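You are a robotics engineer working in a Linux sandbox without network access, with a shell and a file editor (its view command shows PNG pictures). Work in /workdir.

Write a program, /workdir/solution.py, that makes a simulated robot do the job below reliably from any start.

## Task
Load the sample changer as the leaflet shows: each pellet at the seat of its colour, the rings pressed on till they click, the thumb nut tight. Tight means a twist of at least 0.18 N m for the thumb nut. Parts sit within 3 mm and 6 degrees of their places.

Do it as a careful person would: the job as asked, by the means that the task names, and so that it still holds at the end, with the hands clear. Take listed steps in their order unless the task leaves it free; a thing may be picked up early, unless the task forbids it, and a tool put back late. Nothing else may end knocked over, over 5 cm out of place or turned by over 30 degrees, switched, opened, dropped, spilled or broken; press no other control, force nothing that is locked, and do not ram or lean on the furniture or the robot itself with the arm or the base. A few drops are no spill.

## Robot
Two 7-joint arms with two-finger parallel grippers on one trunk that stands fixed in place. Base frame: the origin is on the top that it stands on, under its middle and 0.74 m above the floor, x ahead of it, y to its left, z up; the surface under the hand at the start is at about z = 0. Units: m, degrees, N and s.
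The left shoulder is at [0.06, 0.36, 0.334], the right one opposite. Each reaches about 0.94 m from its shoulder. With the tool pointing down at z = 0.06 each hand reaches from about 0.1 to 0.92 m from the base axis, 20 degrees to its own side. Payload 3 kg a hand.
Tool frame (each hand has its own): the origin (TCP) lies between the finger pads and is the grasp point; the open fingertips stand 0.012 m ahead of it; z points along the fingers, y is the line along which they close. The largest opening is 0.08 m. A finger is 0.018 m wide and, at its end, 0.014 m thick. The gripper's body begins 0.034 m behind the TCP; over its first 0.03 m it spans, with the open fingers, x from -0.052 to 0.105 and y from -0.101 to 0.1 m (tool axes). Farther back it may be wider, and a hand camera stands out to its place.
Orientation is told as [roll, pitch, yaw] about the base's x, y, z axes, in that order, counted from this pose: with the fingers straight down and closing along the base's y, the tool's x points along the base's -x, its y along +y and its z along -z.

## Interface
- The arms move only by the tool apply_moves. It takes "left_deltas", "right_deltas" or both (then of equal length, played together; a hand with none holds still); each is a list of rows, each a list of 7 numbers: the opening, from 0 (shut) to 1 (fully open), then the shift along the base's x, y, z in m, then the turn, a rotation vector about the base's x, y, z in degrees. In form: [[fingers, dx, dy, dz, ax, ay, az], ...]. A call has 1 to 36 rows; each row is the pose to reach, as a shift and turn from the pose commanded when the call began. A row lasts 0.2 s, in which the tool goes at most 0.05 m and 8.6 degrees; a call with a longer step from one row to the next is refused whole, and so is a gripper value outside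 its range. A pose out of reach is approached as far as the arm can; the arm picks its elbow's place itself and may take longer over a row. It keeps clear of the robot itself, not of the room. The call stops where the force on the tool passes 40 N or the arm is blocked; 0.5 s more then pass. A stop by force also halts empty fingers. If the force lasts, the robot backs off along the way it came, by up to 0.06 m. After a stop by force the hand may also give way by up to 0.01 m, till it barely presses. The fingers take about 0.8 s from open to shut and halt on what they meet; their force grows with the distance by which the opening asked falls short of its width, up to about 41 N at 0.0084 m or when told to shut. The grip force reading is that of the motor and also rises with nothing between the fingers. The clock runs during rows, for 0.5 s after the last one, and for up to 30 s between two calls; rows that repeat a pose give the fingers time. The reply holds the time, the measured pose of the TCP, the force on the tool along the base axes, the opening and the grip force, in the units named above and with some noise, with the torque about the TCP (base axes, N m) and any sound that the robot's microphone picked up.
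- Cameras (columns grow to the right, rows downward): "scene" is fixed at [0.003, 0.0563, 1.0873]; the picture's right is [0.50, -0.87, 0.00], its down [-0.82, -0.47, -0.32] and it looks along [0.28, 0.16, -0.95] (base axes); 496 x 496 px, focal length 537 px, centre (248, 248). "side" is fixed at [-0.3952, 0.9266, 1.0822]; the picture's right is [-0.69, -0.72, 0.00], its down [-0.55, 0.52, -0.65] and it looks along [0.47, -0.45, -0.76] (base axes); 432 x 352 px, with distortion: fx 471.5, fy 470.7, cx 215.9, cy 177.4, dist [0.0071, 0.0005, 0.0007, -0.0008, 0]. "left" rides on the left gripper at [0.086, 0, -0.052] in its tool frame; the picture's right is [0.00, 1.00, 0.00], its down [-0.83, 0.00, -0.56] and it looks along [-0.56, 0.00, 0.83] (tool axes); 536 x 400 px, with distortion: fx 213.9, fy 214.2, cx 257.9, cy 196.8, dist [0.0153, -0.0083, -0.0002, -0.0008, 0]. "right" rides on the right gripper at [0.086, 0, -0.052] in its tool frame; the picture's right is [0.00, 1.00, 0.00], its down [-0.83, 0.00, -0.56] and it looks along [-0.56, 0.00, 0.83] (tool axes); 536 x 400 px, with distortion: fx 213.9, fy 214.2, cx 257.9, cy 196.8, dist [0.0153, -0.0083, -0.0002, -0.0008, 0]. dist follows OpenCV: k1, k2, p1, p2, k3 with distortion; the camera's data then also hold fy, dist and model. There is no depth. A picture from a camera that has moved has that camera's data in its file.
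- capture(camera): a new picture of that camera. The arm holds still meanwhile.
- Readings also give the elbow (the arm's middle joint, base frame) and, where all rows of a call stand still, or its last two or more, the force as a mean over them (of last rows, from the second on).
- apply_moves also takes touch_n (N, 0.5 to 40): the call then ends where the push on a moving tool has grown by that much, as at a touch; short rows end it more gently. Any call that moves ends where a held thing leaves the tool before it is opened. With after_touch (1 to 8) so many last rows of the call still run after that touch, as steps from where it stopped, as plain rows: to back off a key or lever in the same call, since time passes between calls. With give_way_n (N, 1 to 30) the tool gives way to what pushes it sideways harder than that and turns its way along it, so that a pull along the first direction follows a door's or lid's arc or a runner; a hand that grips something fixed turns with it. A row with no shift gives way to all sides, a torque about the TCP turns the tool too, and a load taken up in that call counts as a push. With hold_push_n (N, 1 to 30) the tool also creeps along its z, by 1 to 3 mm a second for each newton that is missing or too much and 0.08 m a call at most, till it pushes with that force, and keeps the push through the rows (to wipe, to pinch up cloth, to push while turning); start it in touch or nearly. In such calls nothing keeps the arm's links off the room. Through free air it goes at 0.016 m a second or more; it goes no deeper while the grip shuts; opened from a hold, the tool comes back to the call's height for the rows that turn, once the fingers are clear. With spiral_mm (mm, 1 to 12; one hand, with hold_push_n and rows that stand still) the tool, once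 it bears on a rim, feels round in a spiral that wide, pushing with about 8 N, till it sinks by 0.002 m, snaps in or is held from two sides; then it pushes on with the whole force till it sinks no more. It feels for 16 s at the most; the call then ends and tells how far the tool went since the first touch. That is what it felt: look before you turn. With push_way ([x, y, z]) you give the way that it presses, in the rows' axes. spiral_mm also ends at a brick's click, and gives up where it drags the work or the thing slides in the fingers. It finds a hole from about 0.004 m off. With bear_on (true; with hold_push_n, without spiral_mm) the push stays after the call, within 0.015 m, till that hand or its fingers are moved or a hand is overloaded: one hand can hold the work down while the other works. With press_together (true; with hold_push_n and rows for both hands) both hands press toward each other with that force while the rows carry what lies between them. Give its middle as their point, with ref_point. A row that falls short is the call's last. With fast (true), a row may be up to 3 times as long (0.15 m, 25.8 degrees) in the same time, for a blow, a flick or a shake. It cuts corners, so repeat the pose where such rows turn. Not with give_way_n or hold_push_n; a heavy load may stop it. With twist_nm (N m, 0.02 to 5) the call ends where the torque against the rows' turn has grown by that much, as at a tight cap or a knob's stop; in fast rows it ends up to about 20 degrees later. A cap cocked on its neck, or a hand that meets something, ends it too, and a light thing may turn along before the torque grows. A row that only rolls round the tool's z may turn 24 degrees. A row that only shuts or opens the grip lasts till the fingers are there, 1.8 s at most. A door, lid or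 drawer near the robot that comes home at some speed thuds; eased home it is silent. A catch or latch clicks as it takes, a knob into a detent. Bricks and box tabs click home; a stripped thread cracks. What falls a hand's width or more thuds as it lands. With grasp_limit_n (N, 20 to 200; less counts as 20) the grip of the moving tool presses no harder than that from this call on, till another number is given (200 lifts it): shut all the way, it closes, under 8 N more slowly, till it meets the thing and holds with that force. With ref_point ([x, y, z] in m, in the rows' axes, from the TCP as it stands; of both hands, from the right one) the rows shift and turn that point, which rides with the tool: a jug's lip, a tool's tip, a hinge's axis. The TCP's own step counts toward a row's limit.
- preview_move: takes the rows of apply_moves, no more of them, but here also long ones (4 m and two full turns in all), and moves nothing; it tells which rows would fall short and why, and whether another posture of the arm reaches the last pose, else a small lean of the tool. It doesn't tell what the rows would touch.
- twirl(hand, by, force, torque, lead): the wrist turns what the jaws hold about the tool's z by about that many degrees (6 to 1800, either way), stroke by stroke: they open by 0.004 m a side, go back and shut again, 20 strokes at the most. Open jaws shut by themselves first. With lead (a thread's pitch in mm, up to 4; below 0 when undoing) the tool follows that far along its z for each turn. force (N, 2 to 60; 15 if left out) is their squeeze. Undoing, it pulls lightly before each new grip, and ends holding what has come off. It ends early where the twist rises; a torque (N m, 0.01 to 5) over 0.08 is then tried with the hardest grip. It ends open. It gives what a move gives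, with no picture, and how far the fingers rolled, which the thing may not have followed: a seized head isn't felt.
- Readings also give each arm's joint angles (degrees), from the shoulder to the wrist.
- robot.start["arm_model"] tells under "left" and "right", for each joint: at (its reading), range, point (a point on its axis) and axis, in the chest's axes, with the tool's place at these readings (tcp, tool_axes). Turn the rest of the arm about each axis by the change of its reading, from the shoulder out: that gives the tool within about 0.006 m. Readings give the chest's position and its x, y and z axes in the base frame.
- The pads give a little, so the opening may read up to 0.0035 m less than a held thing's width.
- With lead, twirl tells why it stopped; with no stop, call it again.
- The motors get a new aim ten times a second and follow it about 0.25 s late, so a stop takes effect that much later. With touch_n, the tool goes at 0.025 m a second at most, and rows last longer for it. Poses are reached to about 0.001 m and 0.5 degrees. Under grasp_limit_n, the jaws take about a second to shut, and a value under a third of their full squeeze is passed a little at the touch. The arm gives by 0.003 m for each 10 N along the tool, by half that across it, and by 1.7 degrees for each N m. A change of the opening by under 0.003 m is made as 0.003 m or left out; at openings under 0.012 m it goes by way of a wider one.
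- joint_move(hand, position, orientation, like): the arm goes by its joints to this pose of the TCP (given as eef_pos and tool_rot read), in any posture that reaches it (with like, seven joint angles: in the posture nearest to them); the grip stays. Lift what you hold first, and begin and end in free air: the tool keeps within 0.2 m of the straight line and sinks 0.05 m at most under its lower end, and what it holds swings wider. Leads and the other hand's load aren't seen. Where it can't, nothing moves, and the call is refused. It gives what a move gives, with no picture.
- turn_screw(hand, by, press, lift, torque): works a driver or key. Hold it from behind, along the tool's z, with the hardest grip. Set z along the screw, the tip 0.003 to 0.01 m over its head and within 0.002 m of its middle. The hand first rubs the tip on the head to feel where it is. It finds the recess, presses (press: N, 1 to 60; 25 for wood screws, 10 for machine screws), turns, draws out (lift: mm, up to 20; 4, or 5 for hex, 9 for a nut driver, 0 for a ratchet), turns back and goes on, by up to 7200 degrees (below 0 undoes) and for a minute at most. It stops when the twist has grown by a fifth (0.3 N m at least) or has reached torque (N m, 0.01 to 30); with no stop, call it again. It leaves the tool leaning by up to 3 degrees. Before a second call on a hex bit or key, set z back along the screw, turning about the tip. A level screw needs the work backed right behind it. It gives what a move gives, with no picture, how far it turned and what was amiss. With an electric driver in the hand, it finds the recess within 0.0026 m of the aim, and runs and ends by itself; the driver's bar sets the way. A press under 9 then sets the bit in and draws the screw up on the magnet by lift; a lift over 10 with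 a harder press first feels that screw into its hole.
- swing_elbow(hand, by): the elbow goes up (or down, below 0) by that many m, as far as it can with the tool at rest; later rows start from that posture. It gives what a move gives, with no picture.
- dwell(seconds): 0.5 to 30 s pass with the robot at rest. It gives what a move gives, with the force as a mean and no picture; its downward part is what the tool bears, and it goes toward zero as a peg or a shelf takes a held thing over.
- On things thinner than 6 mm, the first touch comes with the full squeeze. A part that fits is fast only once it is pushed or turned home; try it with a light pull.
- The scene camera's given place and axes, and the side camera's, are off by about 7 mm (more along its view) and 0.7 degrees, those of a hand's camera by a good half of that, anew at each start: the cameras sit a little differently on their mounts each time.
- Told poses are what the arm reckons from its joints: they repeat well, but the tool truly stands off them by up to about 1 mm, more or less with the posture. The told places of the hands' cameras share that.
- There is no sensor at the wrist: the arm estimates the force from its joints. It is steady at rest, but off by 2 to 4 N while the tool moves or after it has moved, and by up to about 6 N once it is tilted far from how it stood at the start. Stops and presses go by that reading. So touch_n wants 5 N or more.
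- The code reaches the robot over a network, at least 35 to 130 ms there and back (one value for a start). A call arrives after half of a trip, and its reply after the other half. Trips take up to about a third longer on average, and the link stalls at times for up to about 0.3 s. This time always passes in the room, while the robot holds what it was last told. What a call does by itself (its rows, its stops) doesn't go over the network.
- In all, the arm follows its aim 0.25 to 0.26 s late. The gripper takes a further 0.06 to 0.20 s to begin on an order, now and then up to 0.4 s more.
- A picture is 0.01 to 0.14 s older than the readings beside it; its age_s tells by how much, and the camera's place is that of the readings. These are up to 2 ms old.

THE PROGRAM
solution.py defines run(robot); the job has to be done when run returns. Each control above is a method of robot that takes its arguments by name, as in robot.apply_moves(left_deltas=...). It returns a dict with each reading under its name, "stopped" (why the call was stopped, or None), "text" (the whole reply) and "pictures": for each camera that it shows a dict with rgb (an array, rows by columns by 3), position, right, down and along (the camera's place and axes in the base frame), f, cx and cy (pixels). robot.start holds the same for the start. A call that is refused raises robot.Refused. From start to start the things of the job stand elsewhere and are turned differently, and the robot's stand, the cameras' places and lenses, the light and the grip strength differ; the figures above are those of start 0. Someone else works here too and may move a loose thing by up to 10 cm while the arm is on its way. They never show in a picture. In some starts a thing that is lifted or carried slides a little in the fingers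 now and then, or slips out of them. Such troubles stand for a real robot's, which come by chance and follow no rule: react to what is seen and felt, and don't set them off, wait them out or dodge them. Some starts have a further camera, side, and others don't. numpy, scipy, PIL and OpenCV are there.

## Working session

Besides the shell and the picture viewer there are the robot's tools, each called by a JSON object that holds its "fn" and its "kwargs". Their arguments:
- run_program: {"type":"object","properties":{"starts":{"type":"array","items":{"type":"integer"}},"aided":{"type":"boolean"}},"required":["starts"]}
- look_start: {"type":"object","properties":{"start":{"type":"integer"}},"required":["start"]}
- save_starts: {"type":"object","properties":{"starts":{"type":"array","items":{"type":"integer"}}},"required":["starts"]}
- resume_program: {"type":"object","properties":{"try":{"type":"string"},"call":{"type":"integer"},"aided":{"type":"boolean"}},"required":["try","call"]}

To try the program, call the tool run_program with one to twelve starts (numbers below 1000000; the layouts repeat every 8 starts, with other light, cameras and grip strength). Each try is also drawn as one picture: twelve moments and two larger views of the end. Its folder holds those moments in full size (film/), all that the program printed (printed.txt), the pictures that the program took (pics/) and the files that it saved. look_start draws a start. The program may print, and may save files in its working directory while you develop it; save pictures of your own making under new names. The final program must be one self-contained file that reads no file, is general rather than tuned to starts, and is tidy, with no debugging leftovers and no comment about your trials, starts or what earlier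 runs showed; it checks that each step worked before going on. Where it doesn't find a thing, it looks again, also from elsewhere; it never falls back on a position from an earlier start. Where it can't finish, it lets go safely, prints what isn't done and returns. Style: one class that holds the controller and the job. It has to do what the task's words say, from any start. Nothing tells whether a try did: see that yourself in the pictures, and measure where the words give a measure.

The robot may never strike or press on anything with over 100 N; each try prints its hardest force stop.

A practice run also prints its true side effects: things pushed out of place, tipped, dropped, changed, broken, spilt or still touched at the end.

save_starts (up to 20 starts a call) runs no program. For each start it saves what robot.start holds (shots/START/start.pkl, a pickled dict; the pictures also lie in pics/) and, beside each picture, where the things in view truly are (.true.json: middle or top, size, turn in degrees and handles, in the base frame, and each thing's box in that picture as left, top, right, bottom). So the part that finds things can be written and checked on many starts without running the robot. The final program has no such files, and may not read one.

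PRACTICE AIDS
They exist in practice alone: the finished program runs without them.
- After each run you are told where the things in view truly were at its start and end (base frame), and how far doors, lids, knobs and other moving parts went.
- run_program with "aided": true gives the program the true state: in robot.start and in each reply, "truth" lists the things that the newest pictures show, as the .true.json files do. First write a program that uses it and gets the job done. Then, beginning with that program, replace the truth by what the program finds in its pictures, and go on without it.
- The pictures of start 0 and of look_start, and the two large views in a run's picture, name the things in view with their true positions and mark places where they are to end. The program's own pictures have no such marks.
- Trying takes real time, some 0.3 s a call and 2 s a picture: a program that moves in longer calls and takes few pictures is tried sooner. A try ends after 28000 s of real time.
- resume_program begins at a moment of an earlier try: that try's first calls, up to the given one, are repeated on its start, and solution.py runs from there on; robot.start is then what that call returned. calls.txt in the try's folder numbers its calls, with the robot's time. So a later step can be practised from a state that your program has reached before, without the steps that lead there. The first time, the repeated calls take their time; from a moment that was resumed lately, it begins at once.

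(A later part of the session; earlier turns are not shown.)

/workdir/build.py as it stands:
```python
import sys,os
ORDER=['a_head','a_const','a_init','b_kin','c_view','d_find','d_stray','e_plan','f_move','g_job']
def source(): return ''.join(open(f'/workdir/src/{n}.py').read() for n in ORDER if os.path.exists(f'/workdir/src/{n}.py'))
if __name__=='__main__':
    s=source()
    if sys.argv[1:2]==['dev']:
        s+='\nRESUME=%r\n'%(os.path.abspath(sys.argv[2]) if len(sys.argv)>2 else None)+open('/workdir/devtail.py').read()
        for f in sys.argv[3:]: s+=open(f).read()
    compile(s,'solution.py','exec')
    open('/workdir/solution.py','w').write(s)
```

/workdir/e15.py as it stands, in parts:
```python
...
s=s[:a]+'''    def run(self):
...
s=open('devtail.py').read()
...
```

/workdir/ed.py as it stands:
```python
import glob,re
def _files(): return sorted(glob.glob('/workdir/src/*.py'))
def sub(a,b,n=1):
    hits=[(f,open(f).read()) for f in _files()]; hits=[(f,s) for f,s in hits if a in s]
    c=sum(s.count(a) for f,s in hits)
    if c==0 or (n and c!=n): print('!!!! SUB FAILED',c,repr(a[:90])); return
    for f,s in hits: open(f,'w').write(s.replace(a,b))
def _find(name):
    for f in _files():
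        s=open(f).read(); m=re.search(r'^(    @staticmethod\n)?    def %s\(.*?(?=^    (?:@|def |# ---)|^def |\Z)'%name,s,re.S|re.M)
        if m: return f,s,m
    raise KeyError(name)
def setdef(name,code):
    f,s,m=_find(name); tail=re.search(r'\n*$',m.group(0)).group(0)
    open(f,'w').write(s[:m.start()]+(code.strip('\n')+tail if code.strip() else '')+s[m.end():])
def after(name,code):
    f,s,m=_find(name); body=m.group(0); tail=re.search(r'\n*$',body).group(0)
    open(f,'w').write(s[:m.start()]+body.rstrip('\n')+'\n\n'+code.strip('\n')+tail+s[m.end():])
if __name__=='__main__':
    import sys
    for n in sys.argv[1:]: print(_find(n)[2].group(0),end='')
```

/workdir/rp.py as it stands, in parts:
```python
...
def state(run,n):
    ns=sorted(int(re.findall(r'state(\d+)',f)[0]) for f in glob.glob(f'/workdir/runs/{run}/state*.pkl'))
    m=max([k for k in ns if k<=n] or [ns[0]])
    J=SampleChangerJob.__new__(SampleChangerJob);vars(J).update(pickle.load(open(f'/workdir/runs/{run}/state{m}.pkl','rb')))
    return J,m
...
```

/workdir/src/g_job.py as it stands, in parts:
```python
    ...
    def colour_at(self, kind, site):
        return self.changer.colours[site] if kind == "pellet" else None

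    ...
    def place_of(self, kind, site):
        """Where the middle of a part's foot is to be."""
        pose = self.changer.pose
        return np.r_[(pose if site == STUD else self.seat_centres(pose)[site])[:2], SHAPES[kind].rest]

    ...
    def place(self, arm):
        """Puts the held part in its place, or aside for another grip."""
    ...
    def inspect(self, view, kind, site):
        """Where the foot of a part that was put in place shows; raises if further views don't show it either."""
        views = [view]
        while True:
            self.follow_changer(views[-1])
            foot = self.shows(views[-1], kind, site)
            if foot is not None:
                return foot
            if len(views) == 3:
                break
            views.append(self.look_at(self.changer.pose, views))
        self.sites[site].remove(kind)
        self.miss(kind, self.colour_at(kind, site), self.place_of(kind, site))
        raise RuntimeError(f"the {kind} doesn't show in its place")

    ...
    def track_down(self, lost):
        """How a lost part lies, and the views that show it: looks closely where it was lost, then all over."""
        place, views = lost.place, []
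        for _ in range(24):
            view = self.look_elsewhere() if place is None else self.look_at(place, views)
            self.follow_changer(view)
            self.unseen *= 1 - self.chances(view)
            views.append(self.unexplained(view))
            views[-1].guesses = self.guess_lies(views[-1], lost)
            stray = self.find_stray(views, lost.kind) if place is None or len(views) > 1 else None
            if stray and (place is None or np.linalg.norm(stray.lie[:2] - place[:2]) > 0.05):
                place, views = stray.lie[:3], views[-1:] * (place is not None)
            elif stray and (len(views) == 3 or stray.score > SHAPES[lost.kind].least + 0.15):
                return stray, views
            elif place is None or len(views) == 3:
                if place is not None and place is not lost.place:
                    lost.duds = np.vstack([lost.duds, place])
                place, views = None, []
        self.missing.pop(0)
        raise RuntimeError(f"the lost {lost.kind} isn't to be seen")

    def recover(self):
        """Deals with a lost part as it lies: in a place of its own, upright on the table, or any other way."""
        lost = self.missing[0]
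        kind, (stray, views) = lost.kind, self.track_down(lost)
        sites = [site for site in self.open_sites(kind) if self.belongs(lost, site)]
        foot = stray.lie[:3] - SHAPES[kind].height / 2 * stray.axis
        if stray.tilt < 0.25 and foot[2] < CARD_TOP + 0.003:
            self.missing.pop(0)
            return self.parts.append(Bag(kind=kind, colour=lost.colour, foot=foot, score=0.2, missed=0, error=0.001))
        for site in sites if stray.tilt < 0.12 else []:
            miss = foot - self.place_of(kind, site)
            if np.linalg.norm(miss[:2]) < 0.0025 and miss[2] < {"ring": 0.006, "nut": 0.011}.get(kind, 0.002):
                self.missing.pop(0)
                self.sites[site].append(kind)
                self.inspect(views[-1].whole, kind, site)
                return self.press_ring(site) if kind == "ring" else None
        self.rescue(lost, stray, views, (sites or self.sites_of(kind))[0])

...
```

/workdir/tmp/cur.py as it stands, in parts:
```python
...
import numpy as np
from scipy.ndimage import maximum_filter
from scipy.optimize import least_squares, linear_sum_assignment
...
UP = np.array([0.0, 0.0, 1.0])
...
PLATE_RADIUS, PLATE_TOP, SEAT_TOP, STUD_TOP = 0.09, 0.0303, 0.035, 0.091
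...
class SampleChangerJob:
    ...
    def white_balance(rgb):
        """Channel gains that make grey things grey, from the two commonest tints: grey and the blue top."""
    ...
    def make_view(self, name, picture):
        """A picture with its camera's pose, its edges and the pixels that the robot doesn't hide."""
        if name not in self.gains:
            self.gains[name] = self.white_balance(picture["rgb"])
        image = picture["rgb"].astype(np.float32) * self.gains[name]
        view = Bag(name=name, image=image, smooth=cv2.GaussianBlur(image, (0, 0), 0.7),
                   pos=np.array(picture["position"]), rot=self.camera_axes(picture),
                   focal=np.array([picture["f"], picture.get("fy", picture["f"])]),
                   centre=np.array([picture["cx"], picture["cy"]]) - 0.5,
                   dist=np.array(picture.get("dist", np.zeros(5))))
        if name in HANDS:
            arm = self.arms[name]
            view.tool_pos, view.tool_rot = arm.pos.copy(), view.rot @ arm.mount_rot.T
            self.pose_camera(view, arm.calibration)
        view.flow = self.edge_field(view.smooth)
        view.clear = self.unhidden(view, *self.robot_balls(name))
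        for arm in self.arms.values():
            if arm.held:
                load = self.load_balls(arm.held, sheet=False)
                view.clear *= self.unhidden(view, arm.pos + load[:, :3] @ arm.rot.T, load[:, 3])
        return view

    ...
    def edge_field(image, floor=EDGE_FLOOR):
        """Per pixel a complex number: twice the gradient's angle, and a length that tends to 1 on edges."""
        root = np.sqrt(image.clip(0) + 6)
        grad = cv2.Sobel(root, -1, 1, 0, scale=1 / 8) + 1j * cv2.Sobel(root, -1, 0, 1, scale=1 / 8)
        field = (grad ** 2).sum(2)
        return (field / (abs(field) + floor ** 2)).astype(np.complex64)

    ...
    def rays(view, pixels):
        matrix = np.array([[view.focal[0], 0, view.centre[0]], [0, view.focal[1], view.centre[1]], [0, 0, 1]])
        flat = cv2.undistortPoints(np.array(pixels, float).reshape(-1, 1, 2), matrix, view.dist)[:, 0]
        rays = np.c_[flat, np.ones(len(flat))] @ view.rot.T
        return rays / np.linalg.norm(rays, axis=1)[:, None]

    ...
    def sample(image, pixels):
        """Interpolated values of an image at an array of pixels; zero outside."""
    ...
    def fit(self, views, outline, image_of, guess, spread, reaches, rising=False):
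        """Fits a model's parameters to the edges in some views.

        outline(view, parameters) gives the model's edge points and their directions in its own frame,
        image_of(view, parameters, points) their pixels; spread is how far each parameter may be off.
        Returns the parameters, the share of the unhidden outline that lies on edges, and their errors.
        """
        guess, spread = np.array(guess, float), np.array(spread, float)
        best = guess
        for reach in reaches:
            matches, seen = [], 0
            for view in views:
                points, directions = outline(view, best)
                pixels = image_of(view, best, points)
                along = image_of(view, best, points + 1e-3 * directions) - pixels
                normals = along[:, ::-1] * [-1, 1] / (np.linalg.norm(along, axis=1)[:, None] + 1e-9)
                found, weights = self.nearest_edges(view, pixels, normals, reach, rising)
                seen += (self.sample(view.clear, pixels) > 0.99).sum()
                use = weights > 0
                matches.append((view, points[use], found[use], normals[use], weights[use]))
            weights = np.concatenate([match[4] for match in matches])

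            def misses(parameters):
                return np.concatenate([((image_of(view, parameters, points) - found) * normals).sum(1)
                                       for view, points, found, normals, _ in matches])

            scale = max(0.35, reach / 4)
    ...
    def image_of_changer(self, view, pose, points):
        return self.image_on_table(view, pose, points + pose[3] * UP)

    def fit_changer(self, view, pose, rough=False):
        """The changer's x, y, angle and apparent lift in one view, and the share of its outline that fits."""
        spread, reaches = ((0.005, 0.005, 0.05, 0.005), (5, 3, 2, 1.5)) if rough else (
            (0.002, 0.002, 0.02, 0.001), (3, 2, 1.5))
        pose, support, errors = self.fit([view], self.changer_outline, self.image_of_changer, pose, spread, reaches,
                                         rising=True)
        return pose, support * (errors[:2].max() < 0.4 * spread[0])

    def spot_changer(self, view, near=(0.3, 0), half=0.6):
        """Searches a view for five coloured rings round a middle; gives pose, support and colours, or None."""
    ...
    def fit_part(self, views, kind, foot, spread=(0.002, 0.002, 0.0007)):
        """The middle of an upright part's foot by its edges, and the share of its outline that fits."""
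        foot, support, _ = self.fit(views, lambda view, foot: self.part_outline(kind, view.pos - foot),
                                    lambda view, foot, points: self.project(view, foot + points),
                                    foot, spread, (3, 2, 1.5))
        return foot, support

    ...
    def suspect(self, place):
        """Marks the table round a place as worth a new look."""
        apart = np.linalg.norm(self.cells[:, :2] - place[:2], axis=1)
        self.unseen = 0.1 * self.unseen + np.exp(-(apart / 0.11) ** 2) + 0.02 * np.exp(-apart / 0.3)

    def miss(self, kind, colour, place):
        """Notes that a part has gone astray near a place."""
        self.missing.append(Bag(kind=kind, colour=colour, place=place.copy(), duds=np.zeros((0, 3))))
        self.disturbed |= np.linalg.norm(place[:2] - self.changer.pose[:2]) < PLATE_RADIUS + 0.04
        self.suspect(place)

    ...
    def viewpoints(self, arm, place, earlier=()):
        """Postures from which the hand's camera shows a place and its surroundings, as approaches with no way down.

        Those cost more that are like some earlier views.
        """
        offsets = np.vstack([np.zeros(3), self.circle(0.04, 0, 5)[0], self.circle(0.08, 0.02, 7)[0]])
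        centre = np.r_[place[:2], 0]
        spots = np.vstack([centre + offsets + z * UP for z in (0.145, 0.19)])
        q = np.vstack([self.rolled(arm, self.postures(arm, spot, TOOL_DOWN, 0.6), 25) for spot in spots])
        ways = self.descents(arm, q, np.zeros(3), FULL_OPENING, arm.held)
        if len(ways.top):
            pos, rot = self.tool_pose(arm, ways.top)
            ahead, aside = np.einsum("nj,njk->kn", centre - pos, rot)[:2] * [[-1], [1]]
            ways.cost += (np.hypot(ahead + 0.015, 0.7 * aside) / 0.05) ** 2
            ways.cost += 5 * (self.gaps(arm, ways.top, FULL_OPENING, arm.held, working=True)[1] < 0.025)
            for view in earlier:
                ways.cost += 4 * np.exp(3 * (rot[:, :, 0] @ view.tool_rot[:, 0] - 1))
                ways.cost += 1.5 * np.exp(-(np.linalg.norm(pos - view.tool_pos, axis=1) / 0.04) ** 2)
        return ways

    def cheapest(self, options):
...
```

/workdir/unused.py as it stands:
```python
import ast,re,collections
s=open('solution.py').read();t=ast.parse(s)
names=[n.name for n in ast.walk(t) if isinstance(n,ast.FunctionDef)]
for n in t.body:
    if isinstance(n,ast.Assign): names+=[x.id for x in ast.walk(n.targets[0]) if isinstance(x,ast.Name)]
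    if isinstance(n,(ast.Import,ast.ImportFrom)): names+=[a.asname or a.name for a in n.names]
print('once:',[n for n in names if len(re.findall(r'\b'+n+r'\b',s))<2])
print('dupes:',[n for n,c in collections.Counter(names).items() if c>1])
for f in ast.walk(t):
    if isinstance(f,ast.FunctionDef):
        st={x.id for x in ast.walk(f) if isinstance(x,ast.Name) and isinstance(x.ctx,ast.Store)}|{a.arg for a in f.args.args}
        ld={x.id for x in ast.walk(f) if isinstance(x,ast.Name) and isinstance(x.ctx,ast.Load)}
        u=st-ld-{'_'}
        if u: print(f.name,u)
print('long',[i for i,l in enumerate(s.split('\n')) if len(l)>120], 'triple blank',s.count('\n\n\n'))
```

```bash
cd /workdir && cat > e28.py <<'EOF'
from ed import *
sub('''        view.flow = self.edge_field(view.smooth)
        view.clear = self.unhidden''','''        view.flow = self.edge_field(view.smooth)
        view.glare = minimum_filter(picture["rgb"].min(2) > 243, 3).astype(np.float32)
        view.clear = self.unhidden''')
sub('''                seen += (self.sample(view.clear, pixels) > 0.99).sum()
''','''                telling = (self.sample(view.glare, pixels) < 0.5) | (weights > 0)
                seen += ((self.sample(view.clear, pixels) > 0.99) & telling).sum()
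''')
sub('from scipy.ndimage import maximum_filter','from scipy.ndimage import maximum_filter, minimum_filter')
sub('''A picture with its camera's pose, its edges and the pixels that the robot doesn't hide.''','''A picture with its camera's pose, its edges, its blown-out pixels and those that the robot doesn't hide.''')
sub('''the share of the unhidden outline that lies on edges, and their errors.''','''the share of the visible outline that lies on edges, and their errors.''')
EOF
python e28.py; python build.py dev; cat > t48.py <<'EOF'
from rp import *
import json
J,m=state('038_start302',600); J.robot=Bag(Refused=RuntimeError); J.gains={}
for a in J.arms.values(): a.held=None
def load(run,n):
    f=glob.glob(f'runs/{run}/pics/{n:03d}_*.json')[0]; d=json.load(open(f)); d['rgb']=cv2.imread(f[:-4]+'png')[...,::-1].copy()
    name='x'+f.split('_')[-1]
    if name not in J.gains: J.gains[name]=J.white_balance(cv2.imread(f'runs/{run}/pics/000_'+f.split('_')[-1][:-4]+'png')[...,::-1].copy())
    v=J.make_view(name,d); v.clear[:]=1; v.rgb=d['rgb']; return v
if __name__=='__main__':
  J.sites=[['cup','pellet','ring']]*5+[[]]
  for n in (616,625,645,654,658,662,667,671,675):
    v=load('040_start1006',n); s=J.spot_changer(v,J.changer.pose,.1)
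    pose,sup=J.fit_changer(v,s.pose); out=[]
    c=J.image_of_changer(v,pose,np.array([[0,0,PLATE_TOP]]))[0]; r=J.rays(v,c[None])[0]; P=v.pos+r*(PLATE_TOP-v.pos[2])/r[2]
    g=v.glare.copy()
    for gl in (0*g,g):
        v.glare=gl
        out.append(max(J.fit_part([v],'spacer',P+dz*UP,(.0005,.0005,.002))[1] for dz in (-.004,-.002,0,.002,.004)))
    print(n,pose.round(3),round(sup,2),np.round(out,2),np.percentile(v.rgb[int(c[1])-30:int(c[1])+30,int(c[0])-30:int(c[0])+30].min(2),[10,30,50,70,90]))
EOF
python t48.py
```

```text
616 [0.304 0.243 0.074 0.001] 0.72 [0.18 0.18] [ 45.  61.  86. 112. 202.]
625 [0.304 0.243 0.072 0.001] 0.73 [0.07 0.07] [ 89. 174. 193. 202. 215.]
645 [0.304 0.246 0.073 0.003] 0.88 [0.05 0.27] [240. 254. 254. 255. 255.]
654 [0.304 0.246 0.073 0.003] 0.88 [0.33 0.6 ] [195. 244. 254. 255. 255.]
658 [0.3   0.249 0.073 0.004] 0.54 [0.28 0.59] [243. 254. 254. 255. 255.]
662 [0.299 0.244 0.079 0.003] 0.71 [0.17 0.31] [213. 254. 254. 255. 255.]
667 [0.3   0.243 0.081 0.003] 0.69 [0.19 0.34] [204. 253. 254. 255. 255.]
671 [0.3   0.249 0.073 0.003] 0.62 [0.25 0.39] [193.9 249.  254.  255.  255. ]
675 [0.304 0.246 0.073 0.002] 0.74 [0.25 0.38] [221. 251. 254. 255. 255.]
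```

```bash
cd /workdir && cat > e29.py <<'EOF'
from ed import *
setdef('miss','''    def miss(self, kind, colour, place, site=None):
        """Notes that a part has gone astray near a place, or doesn't show at the site where it was put."""
        self.missing.append(Bag(kind=kind, colour=colour, place=place.copy(), site=site, duds=np.zeros((0, 3))))
        self.disturbed |= np.linalg.norm(place[:2] - self.changer.pose[:2]) < PLATE_RADIUS + 0.04
        self.suspect(place)
''')
sub('''        self.miss(kind, self.colour_at(kind, site), self.place_of(kind, site))
''','''        self.miss(kind, self.colour_at(kind, site), self.place_of(kind, site), site)
''')
sub('''        self.missing.pop(0)
        raise RuntimeError(f"the lost {lost.kind} isn't to be seen")
''','''        return None, []

    def count_as_placed(self, site):
        """Ends the search for a part that is at a site; if that is where it was put, nothing has fallen."""
        lost = self.missing.pop(0)
        self.sites[site].append(lost.kind)
        self.disturbed &= site != lost.site
''')
sub('''        """How a lost part lies, and the views that show it: looks closely where it was lost, then all over."""''',
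    '''        """How a lost part lies, or None, and the views that show it: looks where it was lost, then all over."""''')
sub('''        kind, (stray, views) = lost.kind, self.track_down(lost)
''','''        kind, (stray, views) = lost.kind, self.track_down(lost)
        if stray is None and lost.site is not None:
            print(f"No picture shows the {kind}, but it was felt to go home and lies nowhere else.")
            return self.count_as_placed(lost.site)
        if stray is None:
            self.missing.pop(0)
            raise RuntimeError(f"the lost {kind} isn't to be seen")
''')
sub('''                self.missing.pop(0)
                self.sites[site].append(kind)
                self.inspect(views[-1].whole, kind, site)
''','''                self.count_as_placed(site)
                if site != lost.site:
                    self.inspect(views[-1].whole, kind, site)
''')
sub('''                ways.cost += 1.5 * np.exp(-(np.linalg.norm(pos - view.tool_pos, axis=1) / 0.04) ** 2)
''','''                ways.cost += 1.5 * np.exp(-(np.linalg.norm(pos - view.tool_pos, axis=1) / 0.04) ** 2)
                ways.cost += view.name == arm.name
''')
EOF
python e29.py; python ed.py recover track_down; python build.py && python unused.py; rm -f tmp/a.png; python - <<'EOF'
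import glob,cv2,numpy as np,os,json
fs=sorted(glob.glob('runs/040_start1005/pics/*scene.png')); print(fs)
import subprocess
EOF
cat > t49.py <<'EOF'
from t48 import *
last=None
for f in sorted(glob.glob('runs/040_start1005/pics/*.json'))[:60]:
    if 'left' in f or 'right' in f:
        n=int(os.path.basename(f)[:3]); 
        if n==0: continue
        v=load('040_start1005',n); J.sites=[[]]*6
        s=J.spot_changer(v,np.array([.35,-.22,0,0]),.2)
        if s: print(n,s.pose[:2].round(3),end='; ')
EOF
python t49.py; sed -n 1,60p runs/040_start1005/calls.txt | awk '{print $1":"$4}' | tr '\n' ' '
```

```text
    def recover(self):
        """Deals with a lost part as it lies: in a place of its own, upright on the table, or any other way."""
        lost = self.missing[0]
        kind, (stray, views) = lost.kind, self.track_down(lost)
        if stray is None and lost.site is not None:
            print(f"No picture shows the {kind}, but it was felt to go home and lies nowhere else.")
            return self.count_as_placed(lost.site)
        if stray is None:
            self.missing.pop(0)
            raise RuntimeError(f"the lost {kind} isn't to be seen")
        sites = [site for site in self.open_sites(kind) if self.belongs(lost, site)]
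        foot = stray.lie[:3] - SHAPES[kind].height / 2 * stray.axis
        if stray.tilt < 0.25 and foot[2] < CARD_TOP + 0.003:
            self.missing.pop(0)
            return self.parts.append(Bag(kind=kind, colour=lost.colour, foot=foot, score=0.2, missed=0, error=0.001))
        for site in sites if stray.tilt < 0.12 else []:
            miss = foot - self.place_of(kind, site)
            if np.linalg.norm(miss[:2]) < 0.0025 and miss[2] < {"ring": 0.006, "nut": 0.011}.get(kind, 0.002):
                self.count_as_placed(site)
                if site != lost.site:
                    self.inspect(views[-1].whole, kind, site)
                return self.press_ring(site) if kind == "ring" else None
        self.rescue(lost, stray, views, (sites or self.sites_of(kind))[0])

    def track_down(self, lost):
        """How a lost part lies, or None, and the views that show it: looks where it was lost, then all over."""
        place, views = lost.place, []
        for _ in range(24):
            view = self.look_elsewhere() if place is None else self.look_at(place, views)
            self.follow_changer(view)
            self.unseen *= 1 - self.chances(view)
            views.append(self.unexplained(view))
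            views[-1].guesses = self.guess_lies(views[-1], lost)
            stray = self.find_stray(views, lost.kind) if place is None or len(views) > 1 else None
            if stray and (place is None or np.linalg.norm(stray.lie[:2] - place[:2]) > 0.05):
                place, views = stray.lie[:3], views[-1:] * (place is not None)
            elif stray and (len(views) == 3 or stray.score > SHAPES[lost.kind].least + 0.15):
                return stray, views
            elif place is None or len(views) == 3:
                if place is not None and place is not lost.place:
                    lost.duds = np.vstack([lost.duds, place])
                place, views = None, []
        return None, []

once: ['__init__']
dupes: ['run', 'advance', 'image_of']
rolled {'self'}
seat_centres {'self'}
holds_for {'self'}
long [] triple blank 2
['runs/040_start1005/pics/000_scene.png', 'runs/040_start1005/pics/016_scene.png', 'runs/040_start1005/pics/037_scene.png']
6 [ 0.341 -0.254]; 36 [ 0.343 -0.249]; 45 [ 0.337 -0.254]; 58 [ 0.379 -0.19 ]; 62 [ 0.376 -0.183]; 66 [ 0.383 -0.182]; 71 [ 0.377 -0.189]; 75 [ 0.379 -0.181]; 83 [ 0.386 -0.189]; 87 [ 0.381 -0.181]; 91 [ 0.374 -0.185]; 96 [ 0.378 -0.193]; 118 [ 0.376 -0.189]; 126 [ 0.375 -0.189]; 157 [ 0.384 -0.188]; 166 [ 0.384 -0.188]; 196 [ 0.38 -0.19]; 204 [ 0.381 -0.19 ]; 222 [ 0.375 -0.19 ]; 255 [ 0.383 -0.18 ]; 287 [ 0.382 -0.181]; 304 [ 0.381 -0.181]; 311 [ 0.38  -0.181]; 327 [ 0.377 -0.181]; 334 [ 0.377 -0.182]; 1:apply_moves 2:apply_moves 3:joint_move 4:dwell 5:capture 6:joint_move 7:joint_move 8:dwell 9:capture 10:joint_move 11:joint_move 12:dwell 13:capture 14:capture 15:capture 16:joint_move 17:joint_move 18:joint_move 19:joint_move 20:joint_move 21:dwell 22:capture 23:joint_move 24:dwell 25:capture 26:joint_move 27:joint_move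 28:joint_move 29:dwell 30:capture 31:capture 32:capture 33:joint_move 34:joint_move 35:joint_move 36:dwell 37:capture 38:joint_move 39:joint_move 40:joint_move 41:joint_move 42:joint_move 43:dwell 44:capture 45:joint_move 46:dwell 47:capture 48:joint_move 49:dwell 50:capture 51:joint_move 52:dwell 53:capture 54:joint_move 55:joint_move 56:dwell 57:capture 58:joint_move 59:dwell 60:capture 
```

```bash
cd /workdir && python build.py && python unused.py; wc -l solution.py; diff <(cat tmp/final_v1.py) solution.py | head -150
```

```text
once: ['__init__']
dupes: ['run', 'advance', 'image_of']
rolled {'self'}
seat_centres {'self'}
holds_for {'self'}
long [] triple blank 2
2276 solution.py
9c9
< from scipy.ndimage import maximum_filter
---
> from scipy.ndimage import maximum_filter, minimum_filter
279c279
<         """A picture with its camera's pose, its edges and the pixels that the robot doesn't hide."""
---
>         """A picture with its camera's pose, its edges, its blown-out pixels and those that the robot doesn't hide."""
292a293
>         view.glare = minimum_filter(picture["rgb"].min(2) > 243, 3).astype(np.float32)
534c535
<         Returns the parameters, the share of the unhidden outline that lies on edges, and their errors.
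---
>         Returns the parameters, the share of the visible outline that lies on edges, and their errors.
546c547,548
<                 seen += (self.sample(view.clear, pixels) > 0.99).sum()
---
>                 telling = (self.sample(view.glare, pixels) < 0.5) | (weights > 0)
>                 seen += ((self.sample(view.clear, pixels) > 0.99) & telling).sum()
1454,1456c1456,1458
<     def miss(self, kind, colour, place):
<         """Notes that a part has gone astray near a place."""
<         self.missing.append(Bag(kind=kind, colour=colour, place=place.copy(), duds=np.zeros((0, 3))))
---
>     def miss(self, kind, colour, place, site=None):
>         """Notes that a part has gone astray near a place, or doesn't show at the site where it was put."""
>         self.missing.append(Bag(kind=kind, colour=colour, place=place.copy(), site=site, duds=np.zeros((0, 3))))
1537a1540
>                 ways.cost += view.name == arm.name
1994c1997
<         self.miss(kind, self.colour_at(kind, site), self.place_of(kind, site))
---
>         self.miss(kind, self.colour_at(kind, site), self.place_of(kind, site), site)
2000c2003
<         """How a lost part lies, and the views that show it: looks closely where it was lost, then all over."""
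---
>         """How a lost part lies, or None, and the views that show it: looks where it was lost, then all over."""
2017,2018c2020,2026
<         self.missing.pop(0)
<         raise RuntimeError(f"the lost {lost.kind} isn't to be seen")
---
>         return None, []
> 
>     def count_as_placed(self, site):
>         """Ends the search for a part that is at a site; if that is where it was put, nothing has fallen."""
>         lost = self.missing.pop(0)
>         self.sites[site].append(lost.kind)
>         self.disturbed &= site != lost.site
2023a2032,2037
>         if stray is None and lost.site is not None:
>             print(f"No picture shows the {kind}, but it was felt to go home and lies nowhere else.")
>             return self.count_as_placed(lost.site)
>         if stray is None:
>             self.missing.pop(0)
>             raise RuntimeError(f"the lost {kind} isn't to be seen")
2032,2034c2046,2048
<                 self.missing.pop(0)
<                 self.sites[site].append(kind)
<                 self.inspect(views[-1].whole, kind, site)
---
>                 self.count_as_placed(site)
>                 if site != lost.site:
>                     self.inspect(views[-1].whole, kind, site)
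```

{"fn": "run_program", "kwargs": {"starts": [1006,2000,2001,2002,2003,2004]}}

```text
start 1006: the program ran to its end; ended at 3161 s after 1637 calls; force stops 1, the hardest at 40 N; side effects: none; picture: runs/041_start1006/film.png
truly, at the start (base frame, m): sample changer middle [0.296, 0.249, 0.046], turned -131.0 degrees; sample cup middle [0.464, 0.345, 0.01], turned -169.0 degrees; blue pellet middle [0.533, 0.243, 0.012], turned -135.0 degrees; sample cup middle [0.388, 0.384, 0.01], turned -155.0 degrees; red pellet middle [0.647, 0.37, 0.012], turned -135.0 degrees; sample cup middle [0.315, 0.51, 0.01], turned -135.0 degrees; green pellet middle [0.487, 0.208, 0.012], turned -135.0 degrees; sample cup middle [0.409, 0.556, 0.01], turned -150.0 degrees; yellow pellet middle [0.613, 0.324, 0.012], turned -135.0 degrees; sample cup middle [0.503, 0.668, 0.01], turned -112.0 degrees; purple pellet middle [0.567, 0.289, 0.012], turned -135.0 degrees; white spacer middle [0.214, 0.13, 0.017], turned -130.0 degrees; dust cover middle [0.238, -0.098, 0.009], turned -111.0 degrees; snap ring middle [0.182, 0.334, 0.008], turned 119.0 degrees; snap ring middle [0.113, 0.196, 0.008], turned 161.0 degrees; snap ring middle [0.123, 0.099, 0.008], turned 165.0 degrees
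truly, at the end (base frame, m): sample changer middle [0.298, 0.242, 0.046], turned -131.0 degrees; sample cup middle [0.359, 0.237, 0.04], turned -140.0 degrees; blue pellet middle [0.253, 0.281, 0.052], turned -89.0 degrees; sample cup middle [0.252, 0.282, 0.04], turned -112.0 degrees; red pellet middle [0.246, 0.211, 0.052], turned -34.0 degrees; sample cup middle [0.329, 0.023, 0.02], turned 126.0 degrees; green pellet middle [0.312, 0.182, 0.052], turned -119.0 degrees; sample cup middle [0.246, 0.21, 0.04], turned 36.0 degrees; yellow pellet middle [0.358, 0.238, 0.052], turned 33.0 degrees; sample cup middle [0.312, 0.183, 0.04], turned -118.0 degrees; purple pellet middle [0.323, 0.298, 0.036], turned 35.0 degrees; white spacer middle [0.298, 0.242, 0.047], turned -135.0 degrees; dust cover middle [0.298, 0.243, 0.073], turned 41.0 degrees; snap ring middle [0.322, 0.299, 0.044], turned 131.0 degrees; snap ring middle [0.246, 0.21, 0.052], turned 157.0 degrees; snap ring middle [0.252, 0.282, 0.052], turned 150.0 degrees
Setback: the cup isn't where it was seen.
Setback: the cup slipped out of the fingers.
Setback: the lost cup isn't to be seen.
Setback: the cup slipped out of the fingers.
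Setback: what was taken for a cup is another part.
Setback: no cup is to be seen standing on the table.
Setback: the ring slipped out of the fingers.
Setback: the ring isn't where it was seen.
Setback: the spacer isn't where it was seen.
Setback: the spacer isn't where it was seen.
Setback: the changer isn't where it was seen.
Setback: the changer isn't where it was seen.
Setback: the changer isn't where it was seen.
Setback: the changer isn't where it was seen.
Setback: the changer isn't where it was seen.
Setback: the changer isn't where it was seen.
The sample changer is loaded and the thumb nut is tight.

start 2000: the program ran to its end; ended at 1300 s after 636 calls; force stops 0; side effects: none; picture: runs/041_start2000/film.png
truly, at the start (base frame, m): sample changer middle [0.237, 0.25, 0.046], turned -103.0 degrees; sample cup middle [0.214, 0.411, 0.01], turned -94.0 degrees; blue pellet middle [0.404, 0.387, 0.012], turned -91.0 degrees; sample cup middle [0.136, 0.476, 0.01], turned -80.0 degrees; red pellet middle [0.397, 0.558, 0.012], turned -91.0 degrees; sample cup middle [0.295, 0.576, 0.01], turned -92.0 degrees; green pellet middle [0.395, 0.33, 0.012], turned -91.0 degrees; sample cup middle [0.336, 0.642, 0.01], turned -117.0 degrees; yellow pellet middle [0.405, 0.501, 0.012], turned -91.0 degrees; sample cup middle [0.243, 0.707, 0.01], turned -108.0 degrees; purple pellet middle [0.396, 0.444, 0.012], turned -91.0 degrees; white spacer middle [0.416, 0.149, 0.017], turned -103.0 degrees; dust cover middle [0.425, -0.055, 0.009], turned -74.0 degrees; snap ring middle [0.088, 0.202, 0.008], turned 167.0 degrees; snap ring middle [0.26, -0.012, 0.008], turned -179.0 degrees; snap ring middle [0.085, 0.046, 0.008], turned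 169.0 degrees
truly, at the end (base frame, m): sample changer middle [0.214, 0.168, 0.046], turned -102.0 degrees; sample cup middle [0.208, 0.229, 0.04], turned -52.0 degrees; blue pellet middle [0.155, 0.181, 0.052], turned -22.0 degrees; sample cup middle [0.155, 0.181, 0.04], turned -160.0 degrees; red pellet middle [0.184, 0.116, 0.052], turned 67.0 degrees; sample cup middle [0.255, 0.123, 0.04], turned 162.0 degrees; green pellet middle [0.255, 0.123, 0.052], turned -98.0 degrees; sample cup middle [0.184, 0.116, 0.04], turned 27.0 degrees; yellow pellet middle [0.271, 0.193, 0.052], turned -12.0 degrees; sample cup middle [0.27, 0.193, 0.04], turned -15.0 degrees; purple pellet middle [0.209, 0.229, 0.052], turned 52.0 degrees; white spacer middle [0.214, 0.169, 0.047], turned -84.0 degrees; dust cover middle [0.214, 0.169, 0.073], turned -14.0 degrees; snap ring middle [0.208, 0.229, 0.052], turned 141.0 degrees; snap ring middle [0.155, 0.181, 0.052], turned -138.0 degrees; snap ring middle [0.27, 0.193, 0.052], turned 134.0 degrees
The sample changer is loaded and the thumb nut is tight.

start 2001: the program ran to its end; ended at 1207 s after 596 calls; force stops 1, the hardest at 40 N; side effects: none; picture: runs/041_start2001/film.png
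truly, at the start (base frame, m): sample changer middle [0.3, -0.263, 0.046], turned -59.0 degrees; sample cup middle [0.135, -0.211, 0.01], turned -50.0 degrees; blue pellet middle [0.262, 0.008, 0.012], turned -43.0 degrees; sample cup middle [0.136, -0.039, 0.01], turned -31.0 degrees; red pellet middle [0.131, 0.118, 0.012], turned -43.0 degrees; sample cup middle [0.076, -0.122, 0.01], turned -68.0 degrees; green pellet middle [0.298, -0.037, 0.012], turned -43.0 degrees; sample cup middle [0.024, -0.193, 0.01], turned -48.0 degrees; yellow pellet middle [0.178, 0.085, 0.012], turned -43.0 degrees; sample cup middle [-0.055, -0.071, 0.01], turned -56.0 degrees; purple pellet middle [0.214, 0.04, 0.012], turned -43.0 degrees; white spacer middle [0.457, -0.324, 0.017], turned -50.0 degrees; dust cover middle [0.601, -0.368, 0.009], turned -36.0 degrees; snap ring middle [0.332, -0.446, 0.008], turned -132.0 degrees; snap ring middle [0.433, -0.453, 0.008], turned -155.0 degrees; snap ring middle [0.467, -0.554, 0.008], turned -157.0 degrees
truly, at the end (base frame, m): sample changer middle [0.3, -0.263, 0.046], turned -59.0 degrees; sample cup middle [0.314, -0.322, 0.04], turned -12.0 degrees; blue pellet middle [0.248, -0.294, 0.052], turned -149.0 degrees; sample cup middle [0.248, -0.294, 0.04], turned 89.0 degrees; red pellet middle [0.313, -0.322, 0.052], turned 106.0 degrees; sample cup middle [0.254, -0.223, 0.04], turned -27.0 degrees; green pellet middle [0.36, -0.268, 0.052], turned -47.0 degrees; sample cup middle [0.36, -0.268, 0.04], turned -112.0 degrees; yellow pellet middle [0.324, -0.208, 0.052], turned -175.0 degrees; sample cup middle [0.324, -0.208, 0.04], turned 122.0 degrees; purple pellet middle [0.255, -0.223, 0.052], turned -50.0 degrees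; white spacer middle [0.299, -0.263, 0.047], turned -58.0 degrees; dust cover middle [0.3, -0.263, 0.073], turned -159.0 degrees; snap ring middle [0.36, -0.268, 0.052], turned -96.0 degrees; snap ring middle [0.314, -0.322, 0.052], turned 52.0 degrees; snap ring middle [0.324, -0.208, 0.052], turned -157.0 degrees
The sample changer is loaded and the thumb nut is tight.

start 2002: the program ran to its end; ended at 1322 s after 643 calls; force stops 0; side effects: none; picture: runs/041_start2002/film.png
truly, at the start (base frame, m): sample changer middle [0.345, 0.223, 0.046], turned -144.0 degrees; sample cup middle [0.279, 0.385, 0.01], turned -133.0 degrees; blue pellet middle [0.555, 0.409, 0.012], turned -142.0 degrees; sample cup middle [0.351, 0.442, 0.01], turned -100.0 degrees; red pellet middle [0.685, 0.52, 0.012], turned -142.0 degrees; sample cup middle [0.458, 0.541, 0.01], turned -124.0 degrees; green pellet middle [0.505, 0.38, 0.012], turned -142.0 degrees; sample cup middle [0.469, 0.46, 0.01], turned -114.0 degrees; yellow pellet middle [0.645, 0.479, 0.012], turned -142.0 degrees; sample cup middle [0.548, 0.665, 0.01], turned -141.0 degrees; purple pellet middle [0.595, 0.45, 0.012], turned -142.0 degrees; white spacer middle [0.283, 0.095, 0.017], turned -148.0 degrees; dust cover middle [0.176, -0.028, 0.009], turned -135.0 degrees; snap ring middle [0.148, 0.212, 0.008], turned 163.0 degrees; snap ring middle [0.228, 0.133, 0.008], turned 149.0 degrees; snap ring middle [0.096, 0.124, 0.008], turned 114.0 degrees
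truly, at the end (base frame, m): sample changer middle [0.345, 0.223, 0.046], turned -144.0 degrees; sample cup middle [0.309, 0.272, 0.04], turned -146.0 degrees; blue pellet middle [0.309, 0.272, 0.052], turned -29.0 degrees; sample cup middle [0.402, 0.204, 0.04], turned -150.0 degrees; red pellet middle [0.286, 0.204, 0.052], turned 175.0 degrees; sample cup middle [0.381, 0.272, 0.04], turned -166.0 degrees; green pellet middle [0.344, 0.163, 0.052], turned 173.0 degrees; sample cup middle [0.345, 0.162, 0.04], turned -150.0 degrees; yellow pellet middle [0.402, 0.203, 0.052], turned -171.0 degrees; sample cup middle [0.287, 0.204, 0.04], turned 177.0 degrees; purple pellet middle [0.38, 0.272, 0.052], turned 108.0 degrees; white spacer middle [0.345, 0.223, 0.047], turned -162.0 degrees; dust cover middle [0.345, 0.223, 0.073], turned -142.0 degrees; snap ring middle [0.345, 0.162, 0.052], turned 134.0 degrees; snap ring middle [0.381, 0.272, 0.052], turned 117.0 degrees; snap ring middle [0.309, 0.272, 0.052], turned 81.0 degrees
Setback: the cup isn't where it was seen.
The sample changer is loaded and the thumb nut is tight.

start 2003: the program ran to its end; ended at 1147 s after 572 calls; force stops 0; side effects: none; picture: runs/041_start2003/film.png
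truly, at the start (base frame, m): sample changer middle [0.348, 0.215, 0.046], turned -120.0 degrees; sample cup middle [0.28, 0.397, 0.01], turned -170.0 degrees; blue pellet middle [0.537, 0.409, 0.012], turned -142.0 degrees; sample cup middle [0.368, 0.418, 0.01], turned -110.0 degrees; red pellet middle [0.667, 0.52, 0.012], turned -142.0 degrees; sample cup middle [0.427, 0.513, 0.01], turned -105.0 degrees; green pellet middle [0.487, 0.38, 0.012], turned -142.0 degrees; sample cup middle [0.479, 0.578, 0.01], turned -146.0 degrees; yellow pellet middle [0.627, 0.478, 0.012], turned -142.0 degrees; sample cup middle [0.557, 0.664, 0.01], turned -112.0 degrees; purple pellet middle [0.577, 0.45, 0.012], turned -142.0 degrees; white spacer middle [0.301, 0.054, 0.017], turned -119.0 degrees; dust cover middle [0.244, -0.068, 0.009], turned -134.0 degrees; snap ring middle [0.202, 0.324, 0.008], turned 155.0 degrees; snap ring middle [0.186, 0.132, 0.008], turned 100.0 degrees; snap ring middle [0.008, 0.15, 0.008], turned 147.0 degrees
truly, at the end (base frame, m): sample changer middle [0.348, 0.215, 0.046], turned -120.0 degrees; sample cup middle [0.295, 0.245, 0.04], turned 140.0 degrees; blue pellet middle [0.294, 0.245, 0.052], turned 63.0 degrees; sample cup middle [0.302, 0.174, 0.04], turned -162.0 degrees; red pellet middle [0.303, 0.173, 0.052], turned -97.0 degrees; sample cup middle [0.36, 0.275, 0.04], turned -147.0 degrees; green pellet middle [0.373, 0.16, 0.052], turned 173.0 degrees; sample cup middle [0.408, 0.221, 0.04], turned 151.0 degrees; yellow pellet middle [0.408, 0.221, 0.052], turned -162.0 degrees; sample cup middle [0.373, 0.16, 0.04], turned 176.0 degrees; purple pellet middle [0.36, 0.275, 0.052], turned -134.0 degrees; white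 spacer middle [0.348, 0.215, 0.047], turned -116.0 degrees; dust cover middle [0.348, 0.215, 0.073], turned -130.0 degrees; snap ring middle [0.373, 0.16, 0.052], turned -131.0 degrees; snap ring middle [0.295, 0.245, 0.052], turned 94.0 degrees; snap ring middle [0.408, 0.221, 0.052], turned 36.0 degrees
The sample changer is loaded and the thumb nut is tight.

start 2004: the program ran to its end; ended at 1006 s after 544 calls; force stops 1, the hardest at 40 N; side effects: none; picture: runs/041_start2004/film.png
truly, at the start (base frame, m): sample changer middle [0.348, 0.238, 0.046], turned -139.0 degrees; sample cup middle [0.324, 0.447, 0.01], turned -103.0 degrees; blue pellet middle [0.55, 0.386, 0.012], turned -129.0 degrees; sample cup middle [0.435, 0.411, 0.01], turned -136.0 degrees; red pellet middle [0.652, 0.523, 0.012], turned -129.0 degrees; sample cup middle [0.418, 0.55, 0.01], turned -113.0 degrees; green pellet middle [0.508, 0.346, 0.012], turned -129.0 degrees; sample cup middle [0.5, 0.589, 0.01], turned -120.0 degrees; yellow pellet middle [0.622, 0.474, 0.012], turned -129.0 degrees; sample cup middle [0.604, 0.604, 0.01], turned -123.0 degrees; purple pellet middle [0.58, 0.435, 0.012], turned -129.0 degrees; white spacer middle [0.264, 0.087, 0.017], turned -128.0 degrees; dust cover middle [0.18, -0.031, 0.009], turned -138.0 degrees; snap ring middle [0.134, 0.221, 0.008], turned 154.0 degrees; snap ring middle [0.228, 0.156, 0.008], turned 127.0 degrees; snap ring middle [0.042, 0.201, 0.008], turned 149.0 degrees
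truly, at the end (base frame, m): sample changer middle [0.348, 0.238, 0.046], turned -140.0 degrees; sample cup middle [0.292, 0.215, 0.04], turned -148.0 degrees; blue pellet middle [0.309, 0.284, 0.052], turned 6.0 degrees; sample cup middle [0.408, 0.224, 0.04], turned -164.0 degrees; red pellet middle [0.293, 0.215, 0.052], turned -11.0 degrees; sample cup middle [0.38, 0.29, 0.04], turned -168.0 degrees; green pellet middle [0.353, 0.177, 0.052], turned 37.0 degrees; sample cup middle [0.353, 0.177, 0.04], turned 152.0 degrees; yellow pellet middle [0.408, 0.224, 0.052], turned 174.0 degrees; sample cup middle [0.309, 0.284, 0.04], turned -20.0 degrees; purple pellet middle [0.38, 0.29, 0.052], turned -105.0 degrees; white spacer middle [0.349, 0.238, 0.047], turned -129.0 degrees; dust cover middle [0.348, 0.238, 0.073], turned -144.0 degrees; snap ring middle [0.309, 0.284, 0.052], turned 126.0 degrees; snap ring middle [0.38, 0.29, 0.052], turned 107.0 degrees; snap ring middle [0.353, 0.177, 0.052], turned 115.0 degrees
The sample changer is loaded and the thumb nut is tight.
```

```bash
cd /workdir && cat runs/041_start1006/printed.txt; ls runs/041_start1006 runs/041_start1006/film; ls runs/041_start1006/pics | wc -l; sed -n 1,260p runs/041_start1006/calls.txt | cut -c1-170 | awk 'NR%1==0' | head -20
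```

```text
Setback: the cup isn't where it was seen.
Setback: the cup slipped out of the fingers.
Setback: the lost cup isn't to be seen.
Setback: the cup slipped out of the fingers.
Setback: what was taken for a cup is another part.
Setback: no cup is to be seen standing on the table.
Setback: the ring slipped out of the fingers.
Setback: the ring isn't where it was seen.
Setback: the spacer isn't where it was seen.
Setback: the spacer isn't where it was seen.
Setback: the changer isn't where it was seen.
Setback: the changer isn't where it was seen.
Setback: the changer isn't where it was seen.
Setback: the changer isn't where it was seen.
Setback: the changer isn't where it was seen.
Setback: the changer isn't where it was seen.
The sample changer is loaded and the thumb nut is tight.
runs/041_start1006:
calls.txt
film
film.png
pics
printed.txt
solution.py

runs/041_start1006/film:
00_0s.png
01_71s.png
02_160s.png
03_247s.png
04_496s.png
05_766s.png
06_1054s.png
07_1441s.png
08_1967s.png
09_2306s.png
10_2692s.png
11_3161s.png
606
1 1.4 s apply_moves
2 2.6 s apply_moves
3 5.5 s joint_move
4 6.6 s dwell
5 6.7 s capture
6 9.1 s joint_move
7 11.1 s joint_move
8 12.1 s dwell
9 12.2 s capture
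10 14.4 s joint_move
11 16.0 s joint_move
12 17.1 s dwell
13 17.2 s capture
14 17.4 s capture
15 17.6 s capture
16 20.5 s joint_move
17 21.6 s dwell
18 21.7 s capture
19 25.3 s joint_move
20 28.1 s joint_move
```

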